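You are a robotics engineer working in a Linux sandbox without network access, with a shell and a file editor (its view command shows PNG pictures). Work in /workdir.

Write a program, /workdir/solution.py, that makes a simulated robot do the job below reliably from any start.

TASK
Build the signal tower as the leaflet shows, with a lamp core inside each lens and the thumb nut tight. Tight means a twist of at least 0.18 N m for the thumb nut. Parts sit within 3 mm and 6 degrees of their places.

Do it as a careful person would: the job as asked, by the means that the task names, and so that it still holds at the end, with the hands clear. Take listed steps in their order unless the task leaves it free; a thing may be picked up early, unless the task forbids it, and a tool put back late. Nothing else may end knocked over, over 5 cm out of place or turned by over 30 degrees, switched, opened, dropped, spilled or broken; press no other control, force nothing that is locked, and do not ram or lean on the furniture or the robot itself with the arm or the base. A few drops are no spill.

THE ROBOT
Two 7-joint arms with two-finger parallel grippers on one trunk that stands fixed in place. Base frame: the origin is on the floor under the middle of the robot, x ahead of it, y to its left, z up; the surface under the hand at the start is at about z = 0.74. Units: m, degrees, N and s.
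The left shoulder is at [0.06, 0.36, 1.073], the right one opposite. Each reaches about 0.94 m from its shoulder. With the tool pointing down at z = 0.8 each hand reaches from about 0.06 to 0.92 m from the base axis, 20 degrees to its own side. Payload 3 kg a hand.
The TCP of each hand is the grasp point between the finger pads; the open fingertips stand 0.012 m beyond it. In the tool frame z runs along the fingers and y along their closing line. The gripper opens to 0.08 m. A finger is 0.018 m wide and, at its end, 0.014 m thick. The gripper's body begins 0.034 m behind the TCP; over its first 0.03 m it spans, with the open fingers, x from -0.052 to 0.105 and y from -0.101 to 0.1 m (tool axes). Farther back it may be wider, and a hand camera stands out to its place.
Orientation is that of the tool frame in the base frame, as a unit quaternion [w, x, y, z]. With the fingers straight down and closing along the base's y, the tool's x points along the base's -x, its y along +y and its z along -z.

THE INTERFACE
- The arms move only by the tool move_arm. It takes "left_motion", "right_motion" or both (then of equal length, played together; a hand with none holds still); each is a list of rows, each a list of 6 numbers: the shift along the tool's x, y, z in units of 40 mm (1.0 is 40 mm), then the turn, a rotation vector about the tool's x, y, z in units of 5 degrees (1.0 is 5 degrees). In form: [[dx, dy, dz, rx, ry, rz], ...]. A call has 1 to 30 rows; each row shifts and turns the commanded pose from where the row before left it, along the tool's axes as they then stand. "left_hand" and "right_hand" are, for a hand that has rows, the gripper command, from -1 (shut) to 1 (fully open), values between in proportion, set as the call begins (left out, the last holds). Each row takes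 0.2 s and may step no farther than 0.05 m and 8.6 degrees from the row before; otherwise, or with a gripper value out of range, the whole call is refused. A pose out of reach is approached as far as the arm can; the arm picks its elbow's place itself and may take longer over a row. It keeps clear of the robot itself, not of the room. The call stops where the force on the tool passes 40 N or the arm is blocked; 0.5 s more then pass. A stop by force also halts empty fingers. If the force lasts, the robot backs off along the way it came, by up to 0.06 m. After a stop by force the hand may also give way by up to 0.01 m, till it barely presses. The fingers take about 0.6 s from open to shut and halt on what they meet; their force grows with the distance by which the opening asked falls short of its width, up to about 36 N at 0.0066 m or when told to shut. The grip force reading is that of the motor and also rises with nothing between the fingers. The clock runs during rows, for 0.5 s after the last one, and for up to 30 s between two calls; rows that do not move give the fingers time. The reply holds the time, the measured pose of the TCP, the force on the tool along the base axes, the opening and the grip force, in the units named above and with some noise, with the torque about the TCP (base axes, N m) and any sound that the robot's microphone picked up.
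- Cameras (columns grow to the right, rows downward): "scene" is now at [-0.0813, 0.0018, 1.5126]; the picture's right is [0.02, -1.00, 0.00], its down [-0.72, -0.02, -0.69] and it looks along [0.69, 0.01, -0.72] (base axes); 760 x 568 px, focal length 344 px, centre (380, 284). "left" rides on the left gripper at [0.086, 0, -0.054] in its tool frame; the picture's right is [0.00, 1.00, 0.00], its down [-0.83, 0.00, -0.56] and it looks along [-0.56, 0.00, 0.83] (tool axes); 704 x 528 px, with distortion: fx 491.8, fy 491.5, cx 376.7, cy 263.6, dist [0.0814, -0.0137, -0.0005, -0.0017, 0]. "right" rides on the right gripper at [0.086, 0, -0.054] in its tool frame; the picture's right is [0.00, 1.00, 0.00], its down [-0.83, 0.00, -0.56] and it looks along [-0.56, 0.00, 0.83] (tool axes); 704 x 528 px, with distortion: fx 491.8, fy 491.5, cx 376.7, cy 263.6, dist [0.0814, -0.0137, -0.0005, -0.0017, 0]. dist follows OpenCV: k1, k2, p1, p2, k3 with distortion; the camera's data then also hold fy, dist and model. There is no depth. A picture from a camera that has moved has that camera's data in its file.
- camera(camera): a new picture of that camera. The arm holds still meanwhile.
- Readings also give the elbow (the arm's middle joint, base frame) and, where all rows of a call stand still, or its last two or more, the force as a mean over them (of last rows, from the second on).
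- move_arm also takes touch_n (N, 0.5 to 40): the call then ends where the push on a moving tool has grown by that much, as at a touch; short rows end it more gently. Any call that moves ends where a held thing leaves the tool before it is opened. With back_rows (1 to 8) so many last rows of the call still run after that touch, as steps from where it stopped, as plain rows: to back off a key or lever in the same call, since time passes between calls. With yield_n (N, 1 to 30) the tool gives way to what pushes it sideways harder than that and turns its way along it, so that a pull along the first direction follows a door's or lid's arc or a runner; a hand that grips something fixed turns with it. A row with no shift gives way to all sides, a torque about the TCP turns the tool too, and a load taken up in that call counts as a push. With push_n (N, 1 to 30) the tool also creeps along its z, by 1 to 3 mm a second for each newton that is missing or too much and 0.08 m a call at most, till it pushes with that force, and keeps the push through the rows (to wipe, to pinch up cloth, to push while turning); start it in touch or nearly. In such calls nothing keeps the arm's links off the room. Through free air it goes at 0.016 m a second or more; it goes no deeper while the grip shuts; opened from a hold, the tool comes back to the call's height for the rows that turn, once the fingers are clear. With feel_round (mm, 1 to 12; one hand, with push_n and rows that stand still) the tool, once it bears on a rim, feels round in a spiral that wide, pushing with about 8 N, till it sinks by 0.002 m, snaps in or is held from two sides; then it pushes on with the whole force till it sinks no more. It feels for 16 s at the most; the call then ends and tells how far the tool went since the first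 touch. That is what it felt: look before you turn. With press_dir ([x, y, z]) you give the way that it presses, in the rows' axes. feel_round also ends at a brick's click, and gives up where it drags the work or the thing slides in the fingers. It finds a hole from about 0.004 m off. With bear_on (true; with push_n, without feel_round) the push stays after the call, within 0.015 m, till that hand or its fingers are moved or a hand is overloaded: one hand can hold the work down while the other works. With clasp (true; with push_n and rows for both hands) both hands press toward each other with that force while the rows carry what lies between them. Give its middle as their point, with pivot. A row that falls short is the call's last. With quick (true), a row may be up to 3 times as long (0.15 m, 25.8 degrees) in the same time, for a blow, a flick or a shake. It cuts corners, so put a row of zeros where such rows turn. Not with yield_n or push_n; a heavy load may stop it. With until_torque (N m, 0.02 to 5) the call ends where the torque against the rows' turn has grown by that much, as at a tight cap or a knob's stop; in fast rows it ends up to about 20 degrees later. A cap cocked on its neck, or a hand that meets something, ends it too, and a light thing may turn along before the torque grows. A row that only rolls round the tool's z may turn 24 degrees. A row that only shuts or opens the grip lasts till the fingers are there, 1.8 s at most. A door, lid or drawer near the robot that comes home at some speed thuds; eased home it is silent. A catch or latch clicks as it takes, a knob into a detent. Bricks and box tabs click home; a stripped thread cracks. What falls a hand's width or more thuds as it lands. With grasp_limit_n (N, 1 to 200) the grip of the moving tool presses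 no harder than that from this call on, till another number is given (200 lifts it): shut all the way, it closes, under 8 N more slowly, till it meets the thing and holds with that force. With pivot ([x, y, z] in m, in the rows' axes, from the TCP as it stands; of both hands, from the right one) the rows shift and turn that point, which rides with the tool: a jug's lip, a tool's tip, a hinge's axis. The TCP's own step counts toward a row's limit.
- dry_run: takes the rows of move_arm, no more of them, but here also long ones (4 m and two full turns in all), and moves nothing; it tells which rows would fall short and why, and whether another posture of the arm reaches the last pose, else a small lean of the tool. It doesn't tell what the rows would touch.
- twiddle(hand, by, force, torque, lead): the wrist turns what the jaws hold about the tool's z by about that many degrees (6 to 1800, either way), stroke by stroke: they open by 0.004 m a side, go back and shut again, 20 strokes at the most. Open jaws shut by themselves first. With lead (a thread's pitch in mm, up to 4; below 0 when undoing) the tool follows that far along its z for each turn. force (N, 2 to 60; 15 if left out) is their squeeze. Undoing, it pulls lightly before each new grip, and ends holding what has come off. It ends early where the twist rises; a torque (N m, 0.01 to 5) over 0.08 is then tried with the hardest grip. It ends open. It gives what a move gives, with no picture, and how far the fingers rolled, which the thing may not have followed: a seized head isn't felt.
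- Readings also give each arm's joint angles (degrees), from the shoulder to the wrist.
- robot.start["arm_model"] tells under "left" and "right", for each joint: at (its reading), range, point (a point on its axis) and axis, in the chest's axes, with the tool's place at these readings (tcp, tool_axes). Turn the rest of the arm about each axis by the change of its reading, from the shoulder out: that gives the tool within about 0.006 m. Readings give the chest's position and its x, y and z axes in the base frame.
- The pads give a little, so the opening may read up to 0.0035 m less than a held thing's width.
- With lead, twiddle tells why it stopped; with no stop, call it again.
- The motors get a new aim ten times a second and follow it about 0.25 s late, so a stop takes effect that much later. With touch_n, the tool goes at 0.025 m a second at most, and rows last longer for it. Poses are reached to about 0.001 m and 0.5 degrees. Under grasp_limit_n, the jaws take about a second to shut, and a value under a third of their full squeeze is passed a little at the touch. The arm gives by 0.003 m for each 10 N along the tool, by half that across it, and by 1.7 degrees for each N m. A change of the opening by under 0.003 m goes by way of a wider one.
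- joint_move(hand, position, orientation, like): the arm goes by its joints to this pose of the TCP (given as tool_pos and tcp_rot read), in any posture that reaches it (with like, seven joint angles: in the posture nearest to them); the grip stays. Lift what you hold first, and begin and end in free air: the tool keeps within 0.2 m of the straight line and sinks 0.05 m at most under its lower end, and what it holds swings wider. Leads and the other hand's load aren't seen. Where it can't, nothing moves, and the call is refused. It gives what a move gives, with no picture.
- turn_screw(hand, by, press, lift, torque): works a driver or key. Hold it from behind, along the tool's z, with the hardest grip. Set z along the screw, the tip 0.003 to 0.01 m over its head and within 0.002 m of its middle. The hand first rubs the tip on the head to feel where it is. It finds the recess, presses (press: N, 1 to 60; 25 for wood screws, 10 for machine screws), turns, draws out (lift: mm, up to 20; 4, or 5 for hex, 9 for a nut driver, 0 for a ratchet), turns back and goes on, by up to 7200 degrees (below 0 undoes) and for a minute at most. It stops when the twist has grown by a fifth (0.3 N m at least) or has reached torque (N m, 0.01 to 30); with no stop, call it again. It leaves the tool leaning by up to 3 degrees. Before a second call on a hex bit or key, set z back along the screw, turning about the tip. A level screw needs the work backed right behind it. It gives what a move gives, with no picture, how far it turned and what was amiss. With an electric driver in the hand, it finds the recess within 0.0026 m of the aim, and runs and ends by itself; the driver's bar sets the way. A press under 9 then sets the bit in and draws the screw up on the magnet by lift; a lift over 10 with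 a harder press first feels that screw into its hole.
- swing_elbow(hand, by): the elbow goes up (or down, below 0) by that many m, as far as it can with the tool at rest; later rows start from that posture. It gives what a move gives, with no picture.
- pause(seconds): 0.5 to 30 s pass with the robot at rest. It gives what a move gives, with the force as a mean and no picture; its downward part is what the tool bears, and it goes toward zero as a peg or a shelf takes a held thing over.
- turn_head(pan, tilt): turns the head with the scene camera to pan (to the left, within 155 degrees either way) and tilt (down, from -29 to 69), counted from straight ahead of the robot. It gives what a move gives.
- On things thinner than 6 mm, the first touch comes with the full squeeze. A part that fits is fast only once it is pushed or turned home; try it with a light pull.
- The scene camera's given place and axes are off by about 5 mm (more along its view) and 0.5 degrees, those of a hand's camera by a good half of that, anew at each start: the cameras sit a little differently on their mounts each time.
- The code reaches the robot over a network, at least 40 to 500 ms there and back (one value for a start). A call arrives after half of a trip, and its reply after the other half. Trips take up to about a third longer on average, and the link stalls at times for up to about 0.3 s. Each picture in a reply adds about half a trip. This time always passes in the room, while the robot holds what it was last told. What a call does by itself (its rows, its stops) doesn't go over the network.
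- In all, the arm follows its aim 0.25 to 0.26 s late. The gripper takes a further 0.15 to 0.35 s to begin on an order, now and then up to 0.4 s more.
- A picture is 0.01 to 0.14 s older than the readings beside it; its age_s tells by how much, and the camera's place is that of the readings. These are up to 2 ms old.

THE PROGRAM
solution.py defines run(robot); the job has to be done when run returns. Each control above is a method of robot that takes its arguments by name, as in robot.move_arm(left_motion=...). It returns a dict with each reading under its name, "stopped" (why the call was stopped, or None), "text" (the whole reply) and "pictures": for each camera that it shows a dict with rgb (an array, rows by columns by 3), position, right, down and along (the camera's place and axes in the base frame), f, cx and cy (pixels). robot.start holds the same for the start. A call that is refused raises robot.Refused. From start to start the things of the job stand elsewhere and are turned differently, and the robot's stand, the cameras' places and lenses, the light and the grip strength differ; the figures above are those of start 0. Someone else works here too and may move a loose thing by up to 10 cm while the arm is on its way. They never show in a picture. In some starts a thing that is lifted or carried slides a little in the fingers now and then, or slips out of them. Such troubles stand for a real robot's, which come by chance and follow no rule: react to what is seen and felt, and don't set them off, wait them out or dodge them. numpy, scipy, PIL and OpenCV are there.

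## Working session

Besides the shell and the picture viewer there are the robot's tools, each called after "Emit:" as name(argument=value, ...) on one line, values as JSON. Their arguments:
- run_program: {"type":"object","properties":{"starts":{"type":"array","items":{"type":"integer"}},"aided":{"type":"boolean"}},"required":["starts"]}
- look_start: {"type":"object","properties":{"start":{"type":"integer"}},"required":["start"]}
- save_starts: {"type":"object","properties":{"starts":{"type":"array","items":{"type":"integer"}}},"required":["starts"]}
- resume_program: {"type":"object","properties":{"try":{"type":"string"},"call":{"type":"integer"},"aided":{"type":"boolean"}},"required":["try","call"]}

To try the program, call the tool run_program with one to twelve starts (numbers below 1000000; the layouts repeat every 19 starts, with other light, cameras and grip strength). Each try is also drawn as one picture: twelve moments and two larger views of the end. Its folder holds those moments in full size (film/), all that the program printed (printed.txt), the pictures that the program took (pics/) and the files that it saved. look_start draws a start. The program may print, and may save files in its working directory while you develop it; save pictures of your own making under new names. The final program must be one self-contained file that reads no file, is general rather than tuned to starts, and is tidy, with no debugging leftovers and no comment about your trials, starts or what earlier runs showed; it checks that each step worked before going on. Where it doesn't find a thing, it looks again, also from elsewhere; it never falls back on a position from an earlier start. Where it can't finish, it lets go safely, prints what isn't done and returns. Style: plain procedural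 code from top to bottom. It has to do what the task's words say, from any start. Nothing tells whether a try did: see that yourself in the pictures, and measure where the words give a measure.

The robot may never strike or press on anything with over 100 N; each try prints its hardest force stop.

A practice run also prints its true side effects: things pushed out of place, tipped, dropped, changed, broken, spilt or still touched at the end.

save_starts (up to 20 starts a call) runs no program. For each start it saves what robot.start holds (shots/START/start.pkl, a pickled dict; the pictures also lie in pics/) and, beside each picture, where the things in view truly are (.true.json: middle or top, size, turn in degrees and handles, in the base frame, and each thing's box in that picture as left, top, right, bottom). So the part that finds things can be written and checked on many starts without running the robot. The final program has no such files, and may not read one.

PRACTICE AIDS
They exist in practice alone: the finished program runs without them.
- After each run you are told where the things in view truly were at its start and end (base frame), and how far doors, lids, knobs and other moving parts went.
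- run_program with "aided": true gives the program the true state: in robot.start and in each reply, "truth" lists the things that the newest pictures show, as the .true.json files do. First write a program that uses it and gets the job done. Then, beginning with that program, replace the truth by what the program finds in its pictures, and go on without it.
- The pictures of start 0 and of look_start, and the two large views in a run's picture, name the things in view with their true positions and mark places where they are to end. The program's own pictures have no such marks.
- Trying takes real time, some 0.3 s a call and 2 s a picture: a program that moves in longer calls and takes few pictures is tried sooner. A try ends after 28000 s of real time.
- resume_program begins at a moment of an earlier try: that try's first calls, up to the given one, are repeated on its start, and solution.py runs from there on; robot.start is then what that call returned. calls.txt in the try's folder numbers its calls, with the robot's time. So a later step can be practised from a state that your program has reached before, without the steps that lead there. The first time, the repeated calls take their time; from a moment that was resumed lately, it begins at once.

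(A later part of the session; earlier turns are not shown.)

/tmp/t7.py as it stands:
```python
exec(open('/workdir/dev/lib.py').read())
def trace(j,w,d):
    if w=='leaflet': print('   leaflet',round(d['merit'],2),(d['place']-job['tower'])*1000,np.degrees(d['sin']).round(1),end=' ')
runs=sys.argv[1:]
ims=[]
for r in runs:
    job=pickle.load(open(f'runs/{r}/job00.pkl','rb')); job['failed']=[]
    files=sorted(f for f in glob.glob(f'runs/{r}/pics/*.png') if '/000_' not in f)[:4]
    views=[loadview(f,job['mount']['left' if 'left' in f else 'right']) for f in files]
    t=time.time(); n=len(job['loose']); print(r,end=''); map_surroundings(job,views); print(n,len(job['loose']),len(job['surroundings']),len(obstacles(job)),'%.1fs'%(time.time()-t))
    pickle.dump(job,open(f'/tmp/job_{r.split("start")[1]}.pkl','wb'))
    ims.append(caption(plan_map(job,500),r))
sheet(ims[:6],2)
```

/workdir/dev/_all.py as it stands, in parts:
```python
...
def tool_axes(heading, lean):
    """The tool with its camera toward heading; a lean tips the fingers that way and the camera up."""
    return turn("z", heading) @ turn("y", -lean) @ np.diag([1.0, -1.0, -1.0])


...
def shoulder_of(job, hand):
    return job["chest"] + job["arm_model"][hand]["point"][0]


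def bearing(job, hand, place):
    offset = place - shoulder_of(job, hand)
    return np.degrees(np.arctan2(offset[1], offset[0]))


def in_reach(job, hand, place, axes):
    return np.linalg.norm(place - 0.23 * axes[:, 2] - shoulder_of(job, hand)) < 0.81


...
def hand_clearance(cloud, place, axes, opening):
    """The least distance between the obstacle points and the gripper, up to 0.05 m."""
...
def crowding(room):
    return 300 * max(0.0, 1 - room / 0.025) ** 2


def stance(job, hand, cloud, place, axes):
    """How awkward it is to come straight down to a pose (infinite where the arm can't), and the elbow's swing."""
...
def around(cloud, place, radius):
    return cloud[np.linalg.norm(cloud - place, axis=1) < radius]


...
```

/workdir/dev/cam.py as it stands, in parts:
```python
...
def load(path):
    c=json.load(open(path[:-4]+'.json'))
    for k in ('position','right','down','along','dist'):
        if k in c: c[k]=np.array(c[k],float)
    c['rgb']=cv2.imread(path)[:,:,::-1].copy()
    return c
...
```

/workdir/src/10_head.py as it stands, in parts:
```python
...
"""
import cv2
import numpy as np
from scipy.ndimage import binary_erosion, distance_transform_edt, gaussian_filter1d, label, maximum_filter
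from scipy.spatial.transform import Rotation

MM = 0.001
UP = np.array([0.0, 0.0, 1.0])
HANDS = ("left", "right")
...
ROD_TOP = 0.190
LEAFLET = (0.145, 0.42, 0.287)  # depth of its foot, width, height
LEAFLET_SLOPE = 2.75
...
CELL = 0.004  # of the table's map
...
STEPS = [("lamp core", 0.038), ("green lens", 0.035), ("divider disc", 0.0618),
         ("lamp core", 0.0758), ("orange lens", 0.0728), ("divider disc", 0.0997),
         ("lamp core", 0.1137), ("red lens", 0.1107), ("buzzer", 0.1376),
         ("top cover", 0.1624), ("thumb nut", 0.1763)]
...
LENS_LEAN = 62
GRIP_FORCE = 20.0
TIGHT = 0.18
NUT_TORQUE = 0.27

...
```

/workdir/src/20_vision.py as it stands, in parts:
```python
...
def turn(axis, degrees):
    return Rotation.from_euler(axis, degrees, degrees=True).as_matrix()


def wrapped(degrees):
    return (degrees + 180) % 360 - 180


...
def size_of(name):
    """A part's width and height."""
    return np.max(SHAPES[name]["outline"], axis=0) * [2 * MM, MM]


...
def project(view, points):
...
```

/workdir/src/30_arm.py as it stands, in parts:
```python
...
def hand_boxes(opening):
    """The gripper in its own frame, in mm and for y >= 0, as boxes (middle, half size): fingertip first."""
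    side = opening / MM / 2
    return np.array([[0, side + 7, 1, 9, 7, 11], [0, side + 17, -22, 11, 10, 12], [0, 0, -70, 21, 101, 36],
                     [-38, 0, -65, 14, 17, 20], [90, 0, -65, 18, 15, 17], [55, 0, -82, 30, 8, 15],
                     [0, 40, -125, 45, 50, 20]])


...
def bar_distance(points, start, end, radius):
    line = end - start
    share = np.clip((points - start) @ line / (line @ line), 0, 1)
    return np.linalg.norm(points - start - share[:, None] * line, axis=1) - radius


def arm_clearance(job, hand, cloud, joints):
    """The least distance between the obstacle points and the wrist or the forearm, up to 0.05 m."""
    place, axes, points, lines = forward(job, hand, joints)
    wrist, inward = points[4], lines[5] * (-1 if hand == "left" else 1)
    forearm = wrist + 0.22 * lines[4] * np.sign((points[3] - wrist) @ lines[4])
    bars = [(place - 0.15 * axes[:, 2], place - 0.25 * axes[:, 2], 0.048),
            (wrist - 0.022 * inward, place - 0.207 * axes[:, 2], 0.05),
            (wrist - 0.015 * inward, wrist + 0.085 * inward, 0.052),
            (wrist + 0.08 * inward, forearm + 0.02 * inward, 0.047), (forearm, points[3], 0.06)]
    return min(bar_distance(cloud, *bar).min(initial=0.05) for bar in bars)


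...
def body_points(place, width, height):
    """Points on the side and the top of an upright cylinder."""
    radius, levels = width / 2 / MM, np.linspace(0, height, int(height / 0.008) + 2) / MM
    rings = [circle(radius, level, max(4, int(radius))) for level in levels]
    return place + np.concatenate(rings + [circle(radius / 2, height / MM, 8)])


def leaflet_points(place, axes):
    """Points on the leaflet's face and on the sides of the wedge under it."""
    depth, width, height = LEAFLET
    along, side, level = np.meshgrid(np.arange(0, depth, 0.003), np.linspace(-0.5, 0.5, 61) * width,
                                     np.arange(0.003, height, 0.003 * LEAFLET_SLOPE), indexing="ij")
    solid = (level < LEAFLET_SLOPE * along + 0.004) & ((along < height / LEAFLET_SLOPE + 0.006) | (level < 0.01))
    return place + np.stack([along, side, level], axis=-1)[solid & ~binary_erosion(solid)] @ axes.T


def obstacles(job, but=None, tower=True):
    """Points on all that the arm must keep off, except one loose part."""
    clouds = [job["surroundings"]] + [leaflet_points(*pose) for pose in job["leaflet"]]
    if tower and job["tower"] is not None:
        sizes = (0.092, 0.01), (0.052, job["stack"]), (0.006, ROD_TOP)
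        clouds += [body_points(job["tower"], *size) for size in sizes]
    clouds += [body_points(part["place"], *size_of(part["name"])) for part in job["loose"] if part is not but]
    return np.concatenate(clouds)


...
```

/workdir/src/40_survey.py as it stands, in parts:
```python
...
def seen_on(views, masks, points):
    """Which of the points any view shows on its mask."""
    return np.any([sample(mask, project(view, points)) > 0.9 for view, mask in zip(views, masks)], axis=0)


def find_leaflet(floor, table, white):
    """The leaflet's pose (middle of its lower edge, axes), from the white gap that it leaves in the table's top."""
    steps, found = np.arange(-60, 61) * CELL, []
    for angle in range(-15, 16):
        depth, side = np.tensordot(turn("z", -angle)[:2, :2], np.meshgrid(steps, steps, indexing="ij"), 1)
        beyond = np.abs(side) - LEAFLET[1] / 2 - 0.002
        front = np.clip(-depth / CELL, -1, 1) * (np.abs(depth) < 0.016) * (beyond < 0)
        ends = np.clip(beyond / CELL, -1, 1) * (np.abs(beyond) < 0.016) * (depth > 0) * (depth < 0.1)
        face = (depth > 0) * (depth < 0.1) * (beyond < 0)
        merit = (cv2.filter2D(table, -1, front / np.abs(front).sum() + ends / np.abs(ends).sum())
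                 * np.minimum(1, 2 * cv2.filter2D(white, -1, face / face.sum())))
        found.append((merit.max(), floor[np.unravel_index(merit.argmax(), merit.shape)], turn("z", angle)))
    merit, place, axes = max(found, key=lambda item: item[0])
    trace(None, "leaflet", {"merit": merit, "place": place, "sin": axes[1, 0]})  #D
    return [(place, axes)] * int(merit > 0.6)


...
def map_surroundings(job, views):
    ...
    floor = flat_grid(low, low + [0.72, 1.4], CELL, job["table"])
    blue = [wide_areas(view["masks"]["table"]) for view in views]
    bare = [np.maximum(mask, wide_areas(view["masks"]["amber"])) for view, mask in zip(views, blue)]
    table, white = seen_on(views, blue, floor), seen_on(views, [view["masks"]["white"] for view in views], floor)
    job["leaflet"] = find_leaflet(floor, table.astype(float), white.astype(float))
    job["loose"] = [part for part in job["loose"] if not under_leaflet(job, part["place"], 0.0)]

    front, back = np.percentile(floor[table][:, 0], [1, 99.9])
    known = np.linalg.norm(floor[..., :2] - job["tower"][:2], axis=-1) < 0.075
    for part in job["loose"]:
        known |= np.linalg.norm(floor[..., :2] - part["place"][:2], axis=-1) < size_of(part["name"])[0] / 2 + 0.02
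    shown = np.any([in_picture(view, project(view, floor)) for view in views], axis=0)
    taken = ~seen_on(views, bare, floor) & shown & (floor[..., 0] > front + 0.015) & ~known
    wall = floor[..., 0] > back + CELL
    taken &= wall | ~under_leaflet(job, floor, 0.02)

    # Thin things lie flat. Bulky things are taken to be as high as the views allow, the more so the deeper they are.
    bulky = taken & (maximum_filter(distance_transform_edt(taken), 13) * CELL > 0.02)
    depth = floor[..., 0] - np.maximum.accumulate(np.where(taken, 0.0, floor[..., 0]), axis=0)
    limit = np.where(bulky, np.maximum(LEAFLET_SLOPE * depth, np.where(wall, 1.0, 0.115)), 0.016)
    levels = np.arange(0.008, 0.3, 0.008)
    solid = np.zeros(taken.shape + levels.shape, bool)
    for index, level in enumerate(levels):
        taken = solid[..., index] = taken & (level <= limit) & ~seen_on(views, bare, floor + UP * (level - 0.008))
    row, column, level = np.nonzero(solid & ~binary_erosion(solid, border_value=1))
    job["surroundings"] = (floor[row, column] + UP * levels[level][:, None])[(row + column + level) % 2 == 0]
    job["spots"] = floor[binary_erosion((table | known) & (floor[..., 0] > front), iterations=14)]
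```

View /tmp/a.png

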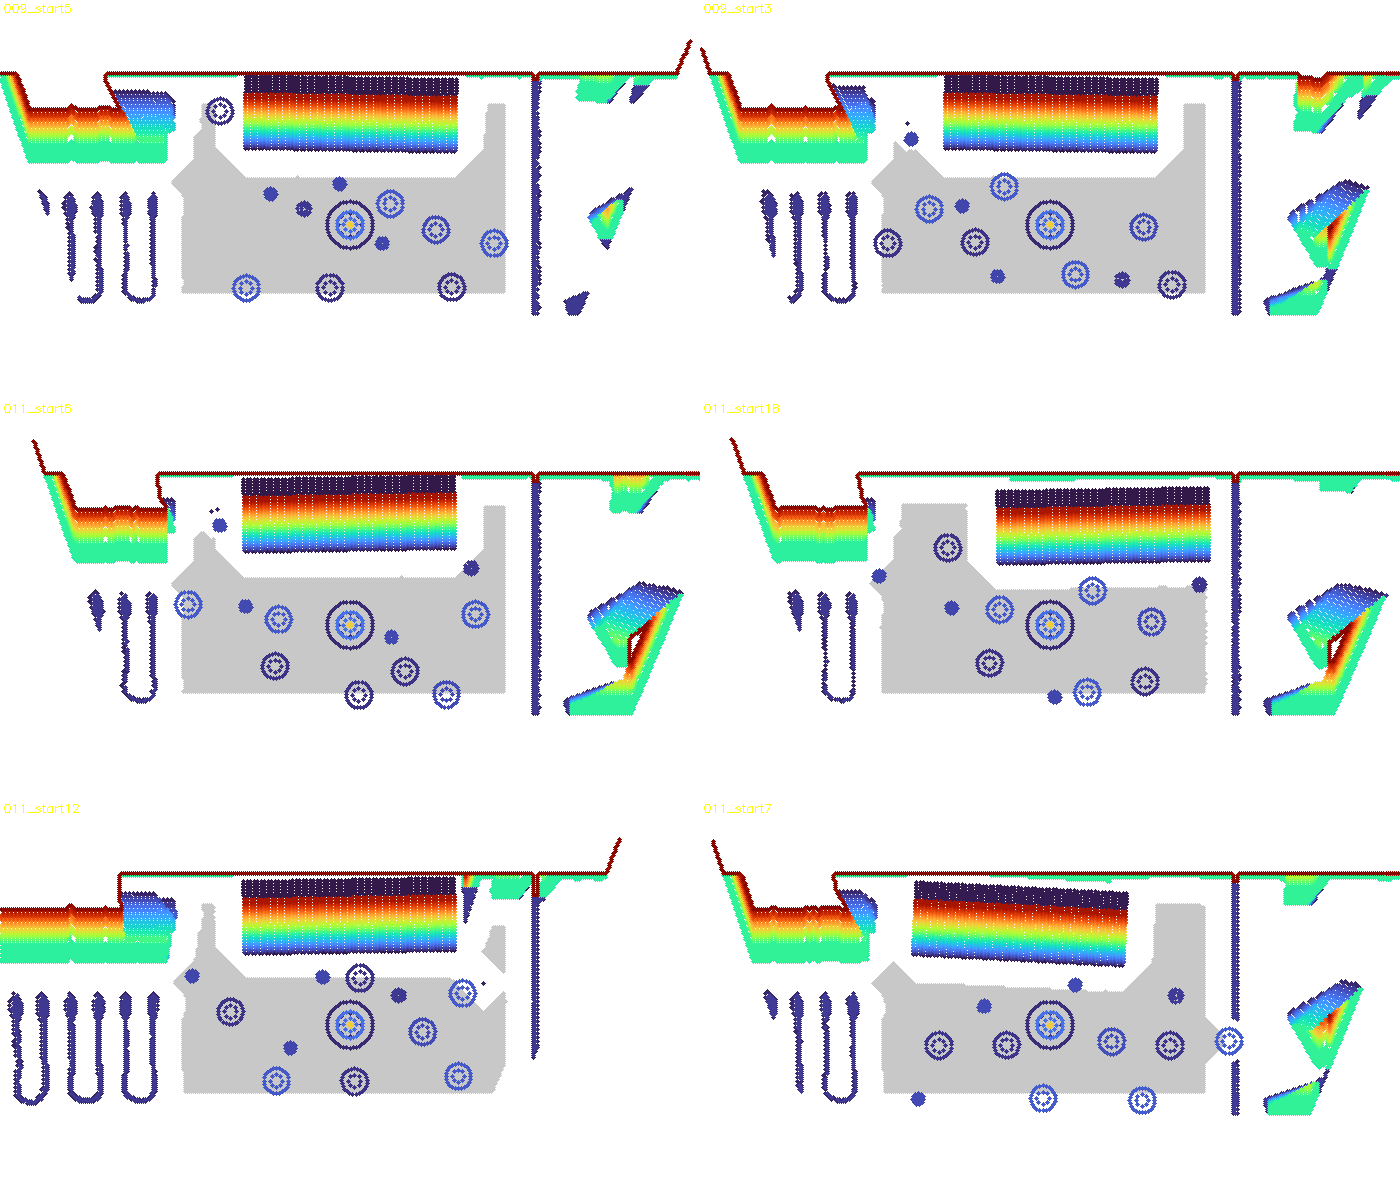

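```bash
cd /workdir; python3 - <<'E'
s=open('src/30_arm.py').read()
a=s.index('def leaflet_points'); b=s.index('def obstacles')
s=s[:a]+'''def leaflet_points(place, axes):
    """Points on the leaflet's face and on the sides of the wedge under it."""
    depth, width, height = LEAFLET
    level, side = np.meshgrid(np.arange(0, height, 0.0045), np.linspace(-width / 2, width / 2, 90))
    face = np.stack([level / LEAFLET_SLOPE, side, level], axis=-1).reshape(-1, 3)
    grid = np.stack(np.meshgrid(np.arange(0, depth, 0.006), [-width / 2, width / 2], np.arange(0.004, height, 0.006)), -1)
    along, level = grid[..., 0], grid[..., 2]
    ends = grid[(level < LEAFLET_SLOPE * along) & ((along < height / LEAFLET_SLOPE) | (level < 0.005))]
    return place + np.concatenate([face, ends]) @ axes.T


'''+s[b:]
s=s.replace("return min(bar_distance(cloud, *bar).min(initial=0.05) for bar in bars)","return min(bar_distance(cloud[::3], *bar).min(initial=0.05) for bar in bars)")
open('src/30_arm.py','w').write(s)

s=open('src/40_survey.py').read()
s=s.replace('''        beyond = np.abs(side) - LEAFLET[1] / 2 - 0.002
        front = np.clip(-depth / CELL, -1, 1) * (np.abs(depth) < 0.016) * (beyond < 0)
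        ends = np.clip(beyond / CELL, -1, 1) * (np.abs(beyond) < 0.016) * (depth > 0) * (depth < 0.1)
''','''        beyond = np.abs(side) - LEAFLET[1] / 2 - 0.001
        front = -depth * np.exp(-(depth / 0.006) ** 2) * (beyond < 0)
        ends = beyond * np.exp(-(beyond / 0.006) ** 2) * (depth > 0) * (depth < 0.1)
''')
s=s.replace("for angle in range(-15, 16):","for angle in np.arange(-12, 12.1, 0.5):")
s=s.replace('''def find_leaflet(''','''def unhidden(job, view):
    """A mask of the picture without the open fingers, the tower and the loose parts."""
    at, axes = view["tool"]
    corners = np.array(list(product((-1, 1), repeat=3)))
    finger = np.concatenate([box[:3] + box[3:] * corners for box in hand_boxes(0.08)[:2]]) * MM
    bodies = [at + (finger * [1.3, side, 1]) @ axes.T for side in (1, -1)]
    bodies += [body_points(job["tower"], *size) for size in tower_sizes(job)]
    bodies += [body_points(part["place"], *size_of(part["name"])) for part in job["loose"]]
    mask = np.ones(view["rgb"].shape[:2], np.float32)
    for points in bodies:
        cv2.fillConvexPoly(mask, cv2.convexHull(project(view, points).astype(np.int32)), 0)
    return cv2.erode(mask, np.ones((21, 21)))


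def find_leaflet(''')
a=s.index('    known = np.linalg.norm(floor'); b=s.index('    wall = floor')
s=s[:a]+'''    shown = seen_on(views, [unhidden(job, view) for view in views], floor)
    taken = ~seen_on(views, bare, floor) & shown & (floor[..., 0] > front + 0.015)
'''+s[b:]
s=s.replace('''binary_erosion((table | known) & (floor[..., 0] > front), iterations=14)]''','''binary_erosion(table | (~shown & (np.linalg.norm(floor - job["tower"], axis=-1) < 0.25)), iterations=14)]''')
s=s.replace('''    job["spots"] = floor[binary_erosion(table | (~shown & (np.linalg.norm(floor - job["tower"], axis=-1) < 0.25)), iterations=14)]
''','''    free = table | (~shown & (np.linalg.norm(floor - job["tower"], axis=-1) < 0.2))
    job["spots"] = floor[distance_transform_edt(free) * CELL > 0.05]
''')
open('src/40_survey.py','w').write(s)
s=open('src/30_arm.py').read()
s=s.replace('''        sizes = (0.092, 0.01), (0.052, job["stack"]), (0.006, ROD_TOP)
        clouds += [body_points(job["tower"], *size) for size in sizes]
''','''        clouds += [body_points(job["tower"], *size) for size in tower_sizes(job)]
''').replace('''def obstacles(''','''def tower_sizes(job):
    """The widths and heights of the base's flange, the stack and the rod."""
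    return (0.092, 0.01), (0.052, job["stack"]), (0.006, ROD_TOP)


def obstacles(''')
open('src/30_arm.py','w').write(s)
s=open('src/10_head.py').read()
s=s.replace('import cv2\n','from itertools import product\n\nimport cv2\n').replace("gaussian_filter1d, label, maximum_filter","gaussian_filter1d, maximum_filter")
open('src/10_head.py','w').write(s)
E
python3 /tmp/t7.py 009_start5 009_start3 011_start6 011_start18 011_start12 011_start7 009_start1 009_start2 011_start4 011_start8 011_start9 011_start10 011_start11 011_start13 011_start14 011_start15 007_start0
python3 - <<'E'
import json,glob,pickle
L=pickle.load(open('/workdir/dev/layouts.pkl','rb'))
for s in range(19):
    for f in sorted(glob.glob(f'/workdir/shots/{s}/pics/*.true.json'))[::-1]:
        d=json.load(open(f)); d=d if isinstance(d,list) else d['things']
        t=[t for t in d if t['name']=='leaflet']
        if t: print(s,round((t[0]['centre'][0]-0.0725-L[s][0][0]+0.002)*1000),round((t[0]['centre'][1]-L[s][0][1])*1000),t[0]['yaw']+90,end=' | '); break
E
```

```text
009_start5   leaflet 0.79 [146.   0.   0.] 0.0 11 11 9481 17503 2.4s
009_start3   leaflet 0.89 [150.   0.   0.] 0.0 11 11 10071 18093 2.5s
011_start6   leaflet 0.81 [146.   0.   0.] 0.0 11 11 10905 18927 2.4s
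011_start18   leaflet 0.76 [ 126. -104.    0.] 1.0 11 11 10737 18759 3.0s
011_start12   leaflet 0.73 [150.   4.   0.] 0.0 11 11 8718 16740 2.7s
011_start7   leaflet 0.77 [130.  60.   0.] -2.5 11 11 10243 18265 2.6s
009_start1   leaflet 0.8 [150.  20.   0.] 0.0 11 11 10027 18049 2.2s
009_start2   leaflet 0.75 [146.   0.   0.] 0.0 11 11 8722 16744 2.2s
011_start4   leaflet 0.74 [138.   4.   0.] 1.0 11 11 9607 17629 1.9s
011_start8   leaflet 0.85 [138. -36.   0.] 0.0 11 11 9586 17608 2.1s
011_start9   leaflet 0.79 [146.   4.   0.] -1.0 11 11 9605 17627 2.3s
011_start10   leaflet 0.76 [154.   4.   0.] 0.0 11 11 8753 16775 2.2s
011_start11   leaflet 0.79 [138. -32.   0.] 3.0 11 11 8811 16833 2.1s
011_start13   leaflet 0.89 [150. -16.   0.] 0.0 11 11 11271 19293 1.9s
011_start14   leaflet 0.79 [146.   0.   0.] 0.0 11 11 10258 18280 1.9s
011_start15   leaflet 0.89 [150.   0.   0.] 0.0 11 11 10854 18876 2.1s
007_start0   leaflet 0.89 [150.   0.   0.] 0.0 11 11 10731 18753 2.1s
0 148 0 0.0 | 3 149 0 0.0 | 7 128 58 -3.0 | 10 154 4 0.0 | 13 148 -17 0.0 | 18 133 -103 1.0 | 
```

View /tmp/a.png

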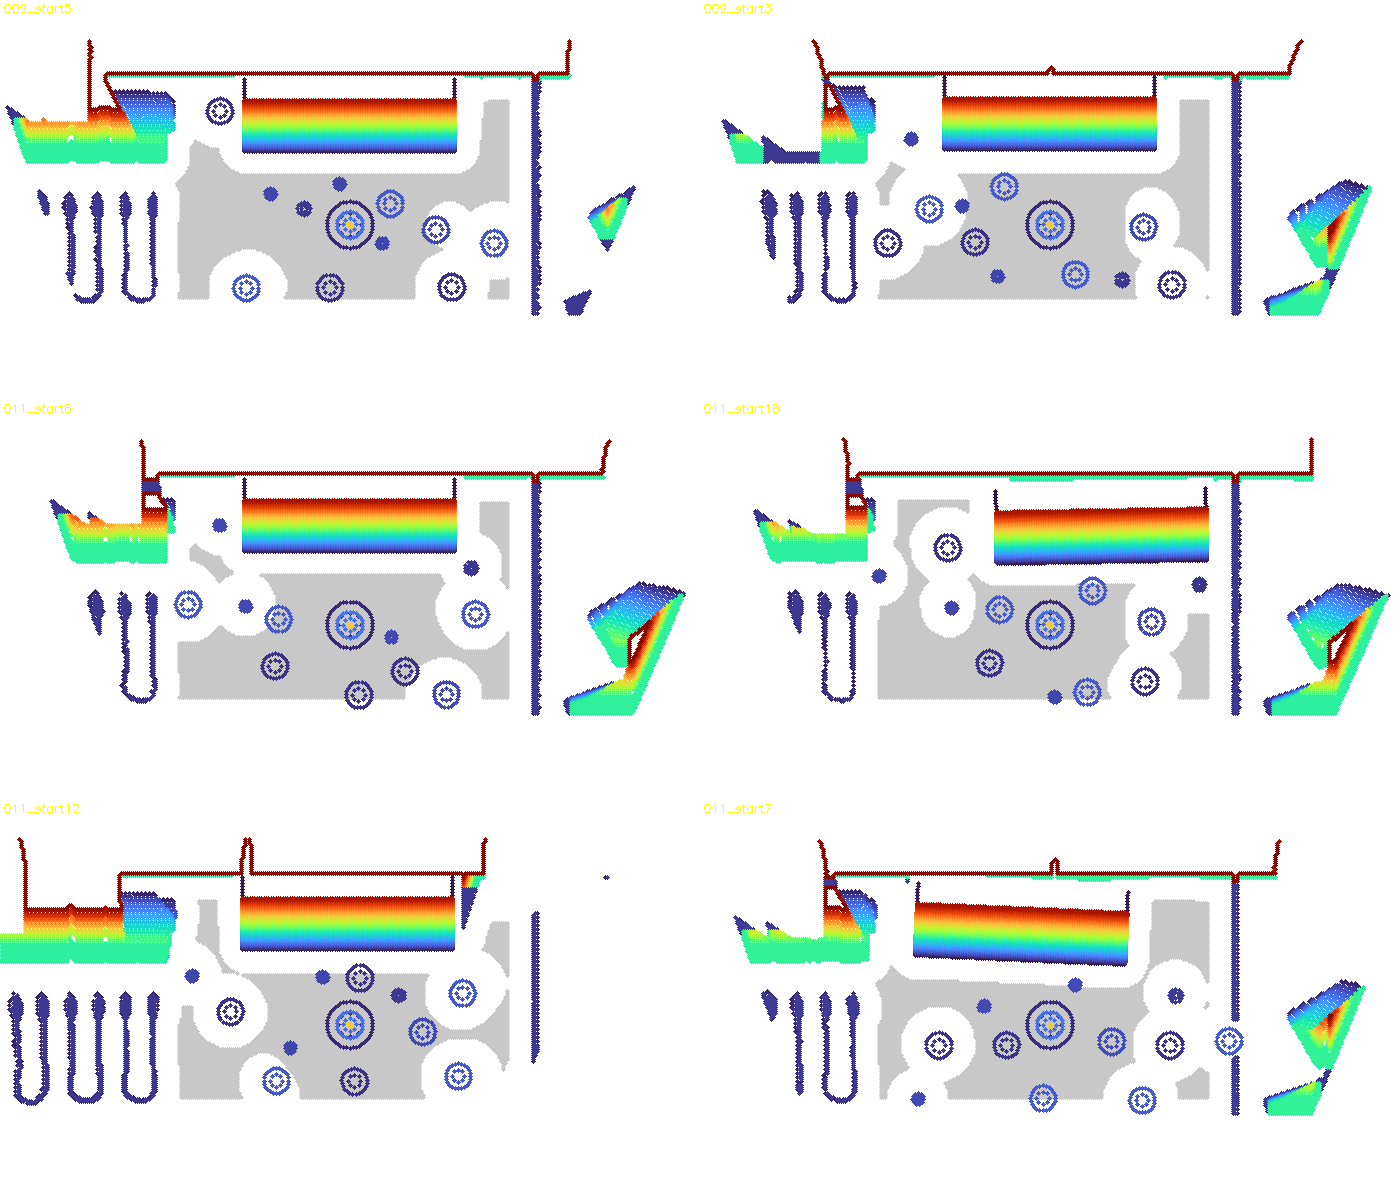

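```bash
cd /workdir; python3 - <<'E'
s=open('src/40_survey.py').read()
a=s.index('def unhidden'); b=s.index('    bodies += [body_points(part')
s=s[:a]+'''def unhidden(job, view):
    """A mask of the picture without the tower and the loose parts."""
    bodies = [body_points(job["tower"], *size) for size in tower_sizes(job)]
'''+s[b:]
s=s.replace("int(merit > 0.6)","int(merit > 0.55)")
open('src/40_survey.py','w').write(s)
E
cat > src/35_plan.py <<'E'


# ---------------------------------------------------------------- choosing how to hold a part

def opening_for(name, aside=0.0):
    return min(0.08, size_of(name)[0] + 0.018 + 2 * abs(aside))


def grip_height(name, lean):
    """The tool's height that grips an upright part level with its top, or as low as the hand can get."""
    up, boxes = tool_axes(0, lean)[2], hand_boxes(0.05)
    depths = boxes[:, 3:] @ np.abs(up) - boxes[:, :3] @ up
    return max(min(size_of(name)[1], 0.024), (depths[0] + 2.5) * MM, (depths[1:].max() + 4) * MM)


def grip_pose(name, place, heading, lean, aside=0.0):
    """The tool's pose for a grip. From aside, the shutting fingers draw the part to their middle."""
    offset = [-0.006 * (lean == LENS_LEAN), aside, grip_height(name, lean)]
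    return place + turn("z", heading) @ offset, tool_axes(heading, lean)


def has_failed(job, hand, place, axes):
    """Whether much the same pose has run into something before."""
    return any(hand == other and np.linalg.norm(place - at) < 0.015 and np.trace(axes.T @ turned) > 2.9
               for other, at, turned in job["failed"])


def best_grip(job, hand, name, place, lean, cloud, limit=np.inf, thorough=False):
    """The best way to hold a part at a place with this lean, or None if each costs more than limit."""
    options, near = [], around(cloud, place + 0.05 * UP, 0.19)
    easiest = bearing(job, hand, place) + (lean <= 20) * (135 if hand == "left" else 225)
    spare = (0.08 - size_of(name)[0]) / 2 - 0.004
    for heading, aside in product(range(0, 360, 5 if thorough else 10), (0.0, spare, -spare) if thorough else (0.0,)):
        pose = grip_pose(name, place, heading, lean, aside)
        if in_reach(job, hand, *pose) and not has_failed(job, hand, *pose):
            room = hand_clearance(near, *pose, opening_for(name, aside))
            if room > 0.004:
                options.append((crowding(room) + 0.1 * abs(wrapped(heading - easiest)) + 25 * (aside != 0), heading, aside))
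    best = None
    for cost, heading, aside in sorted(options):
        if cost < limit:
            cost += stance(job, hand, cloud, *grip_pose(name, place, heading, lean, aside))[0]
        if cost < limit:
            best, limit = {"cost": cost, "hand": hand, "heading": heading, "lean": lean, "aside": aside}, cost
    return best


def leans_for(name):
    """The leans at which a part can be put on the rod."""
    if name.endswith("lens"):
        return (LENS_LEAN,)
    return (0,) if name == "thumb nut" else (0, 15, -15, 30, 45)


def plan_direct(job, part, name):
    """The best way to take a part to the rod in one go, or None."""
    best, cloud, beside_rod = None, obstacles(job, but=part), obstacles(job, but=part, tower=False)
    seat = next(seat for kind, seat in STEPS[job["step"]:] if kind == name)
    goal = job["tower"] + UP * (seat if name.endswith("lens") else max(seat, ROD_TOP - 0.055))
    for lean, hand in product(leans_for(name), HANDS):
        cost = (abs(lean) * 1.2 * (lean != LENS_LEAN) + 10 * (hand not in job["out"])
                + 40 * np.linalg.norm(part["place"] - shoulder_of(job, hand)))
        limit = (best["cost"] if best else np.inf) - cost
        grip = limit > 0 and best_grip(job, hand, name, part["place"], lean, cloud, limit)
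        end = grip and best_grip(job, hand, name, goal, lean, beside_rod, limit - grip["cost"])
        if end:
            best = {**grip, "cost": cost + grip["cost"] + end["cost"], "part": part, "goal heading": end["heading"]}
    return best


def any_grip(job, part, name, limit=np.inf):
    """The best of all grips on a part, whether or not it serves at the rod, or None."""
    best, cloud = None, obstacles(job, but=part)
    for lean, hand in product((0, 10, -10, 20, -20, 30, -30, 45, LENS_LEAN), HANDS):
        cost = 80 + 0.6 * abs(lean)
        if cost < limit and grip_height(name, lean) < size_of(name)[1] + 0.004:
            grip = best_grip(job, hand, name, part["place"], lean, cloud, limit - cost, thorough=True)
            if grip:
                limit = cost + grip["cost"]
                best = {**grip, "cost": limit, "part": part}
    return best


def free_spots(job, cloud):
    """Some roomy spots on the table near the tower, the best first."""
    spots, chosen = job["spots"][::13], []
    room = cKDTree(cloud[:, :2]).query(spots[:, :2])[0].clip(max=0.15)
    merit = room - 0.25 * np.linalg.norm(spots - (job["tower"] - [0.08, 0, 0]), axis=1)
    for _ in range(12):
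        chosen.append(spots[merit.argmax()])
        merit[np.linalg.norm(spots - chosen[-1], axis=1) < 0.05] = -np.inf
    return chosen


def stack_height(step):
    return max([0.04] + [seat + size_of(name)[1] for name, seat in STEPS[:step]])


def last_step(name):
    return max(step for step, (kind, _) in enumerate(STEPS) if kind == name)


def at_its_turn(job, part, name):
    """The job as it will stand, at the latest, when this part is needed."""
    step = last_step(name)
    others = [other for other in job["loose"] if other is not part and last_step(other["name"]) > step]
    return {**job, "step": step, "stack": stack_height(step), "loose": others + [part]}


def plan_detour(job, part, name, limit=np.inf):
    """A way to move a part to a free spot from which it can later go to the rod in one go, or None."""
    grip, cloud = any_grip(job, part, name, limit), obstacles(job, but=part)
    for spot in free_spots(job, cloud) if grip else []:
        moved = {**part, "place": spot}
        others = [other for other in job["loose"] if other is not part]
        end = best_grip(job, grip["hand"], name, spot, grip["lean"], cloud, EASY)
        onward = end and plan_direct(at_its_turn({**job, "loose": others}, moved, name), moved, name)
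        if onward and onward["cost"] < EASY:
            return {**grip, "goal heading": end["heading"], "spot": spot}
    return None


def cost_of(plan):
    return plan["cost"] if plan else np.inf


def plan_part(job, part, name):
    """The better of the direct way and a detour, or None."""
    direct = plan_direct(job, part, name)
    if cost_of(direct) < EASY:
        return direct
    return plan_detour(job, part, name, cost_of(direct) - 50) or direct


def plan_ahead(job):
    """A plan for a part that is easier to get at now than it will be at its turn, or None."""
    for part in job["loose"]:
        name = part["name"]
        if part["scores"][name] < SURE or part.get("handy") or last_step(name) <= job["step"]:
            continue
        later = cost_of(plan_part(at_its_turn(job, part, name), part, name))
        part["handy"] = later < EASY
        if not part["handy"]:
            plan = plan_part(job, part, name) if name == STEPS[job["step"]][0] else plan_detour(job, part, name)
            if cost_of(plan) < later - 50:
                return plan
    return None


def candidates(job, name):
    """The loose parts that are most likely of this kind, and those that may be."""
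    parts = [part for part in job["loose"] if part["scores"].get(name, 0) > max(part["scores"].values()) - 0.25]
    sure = [part["name"] == name and part["scores"][name] > SURE for part in parts]
    return [[part for part, flag in zip(parts, sure) if flag == wanted] for wanted in (True, False)]


def plan_for(job, parts, name):
    """The best plan to bring one of these parts nearer to the rod, or None."""
    direct = min((plan_direct(job, part, name) for part in parts), key=cost_of, default=None)
    if cost_of(direct) < EASY:
        return direct
    return min((plan_part(job, part, name) for part in parts), key=cost_of, default=None)
E
python3 - <<'E'
s=open('/workdir/src/10_head.py').read()
s=s.replace("from scipy.spatial.transform","from scipy.spatial import cKDTree\nfrom scipy.spatial.transform")
s=s.replace("TIGHT = 0.18\n","SURE = 0.72  # the score of a part that is clearly recognised\nEASY = 220  # the cost of a plan that leaves room to spare\nTIGHT = 0.18\n")
open('/workdir/src/10_head.py','w').write(s)
E
python3 /tmp/t7.py 009_start5 009_start3 011_start6 011_start18 011_start12 011_start7 009_start1 009_start2 011_start4 011_start8 011_start9 011_start10 011_start11 011_start13 011_start14 011_start15 007_start0 > /dev/null
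cat > dev/t_plan.py <<'E'
exec(open('/workdir/dev/lib.py').read())
def simulate(job,verbose=True):
    out=[]; worst=0; t=time.time()
    for step,(name,seat) in enumerate(STEPS):
        job['step']=step; job['stack']=stack_height(step)
        for _ in range(12):
            plan=plan_ahead(job) or plan_for(job,candidates(job,name)[0],name)
            if plan is None: out.append('%d:NONE %s'%(step,name)); worst=np.inf; job['loose']=[p for p in job['loose'] if p is not candidates(job,name)[0][0]]; break
            p=plan['part']; job['loose']=[o for o in job['loose'] if o is not p]; job['out']={plan['hand']}; worst=max(worst,plan['cost'])
            if 'spot' in plan or plan['cost']>150:
                out.append('%d:%s%s@%s c=%d %s h%d l%d a%d'%(step,'MOVE ' if 'spot' in plan else '',p['name'],((p['place']-job['tower'])[:2]*1000).round().astype(int).tolist(),plan['cost'],plan['hand'][0],plan['heading'],plan['lean'],plan['aside']*1000))
            if 'spot' not in plan: break
            job['loose'].append({'name':p['name'],'place':plan['spot'],'scores':{p['name']:1.0}})
    return worst,out,time.time()-t
if __name__=='__main__':
    for s in sys.argv[1:]:
        job=pickle.load(open(f'/tmp/job_{s}.pkl','rb'))
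        w,out,t=simulate(job); print(s,'worst %.0f  %.0fs'%(w,t),' | '.join(out),flush=True)
E
(timeout 560 python3 dev/t_plan.py 0 1 2 3 4 5 6 7 > /tmp/p1.txt 2>&1 &) ; timeout 560 python3 dev/t_plan.py 8 9 10 11 12 13 14 15 18 > /tmp/p2.txt 2>&1; sleep 5; cat /tmp/p1.txt /tmp/p2.txt
```

```text
Still running in the background as job /tmp/bash_jobs.1000/0c7c1fcc3e1b (pid 4450).
```

```bash
cat /tmp/bash_jobs.1000/0c7c1fcc3e1b/rc 2>/dev/null; echo ---; cat /tmp/p1.txt | cut -c1-200; echo ---; cat /tmp/p2.txt | cut -c1-200; ps aux | grep t_plan | head
```

```text
---
0 worst 188  22s 10:thumb nut@[102, -71] c=187 r h180 l0 a0
1 worst 163  13s 7:red lens@[80, -103] c=163 r h60 l62 a0
2 worst 109  25s 
3 worst 157  28s 6:MOVE lamp core@[171, 278] c=157 l h120 l-10 a25
4 worst 308  48s 0:MOVE lamp core@[87, -49] c=308 r h200 l-20 a25
5 worst inf  130s 1:green lens@[42, -81] c=173 r h90 l62 a0 | 6:MOVE lamp core@[82, 21] c=214 l h170 l0 a-25 | 9:NONE top cover
6 worst 395  125s 6:MOVE lamp core@[199, 260] c=395 l h250 l10 a-25
7 worst 168  40s 7:red lens@[-32, -358] c=168 r h330 l62 a0
---
8 worst 128  31s 
9 worst 235  56s 0:MOVE red lens@[102, -65] c=235 r h175 l-20 a11 | 9:MOVE top cover@[-64, 27] c=158 r h155 l-30 a0
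10 worst 223  47s 0:MOVE thumb nut@[82, 21] c=223 l h170 l0 a-23 | 7:red lens@[-107, 20] c=151 l h30 l62 a0
11 worst inf  150s 1:MOVE green lens@[83, 69] c=174 l h190 l0 a-11 | 6:NONE lamp core
12 worst 298  205s 5:MOVE divider disc@[93, -20] c=297 r h195 l-10 a10 | 6:MOVE lamp core@[96, 54] c=154 l h190 l-10 a-25
agent     4459  0.0  0.0   7696  3244 ?        S    23:38   0:00 timeout 560 python3 dev/t_plan.py 8 9 10 11 12 13 14 15 18
agent     4484  0.0  0.0   4320  2648 ?        S    23:47   0:00 grep t_plan
```

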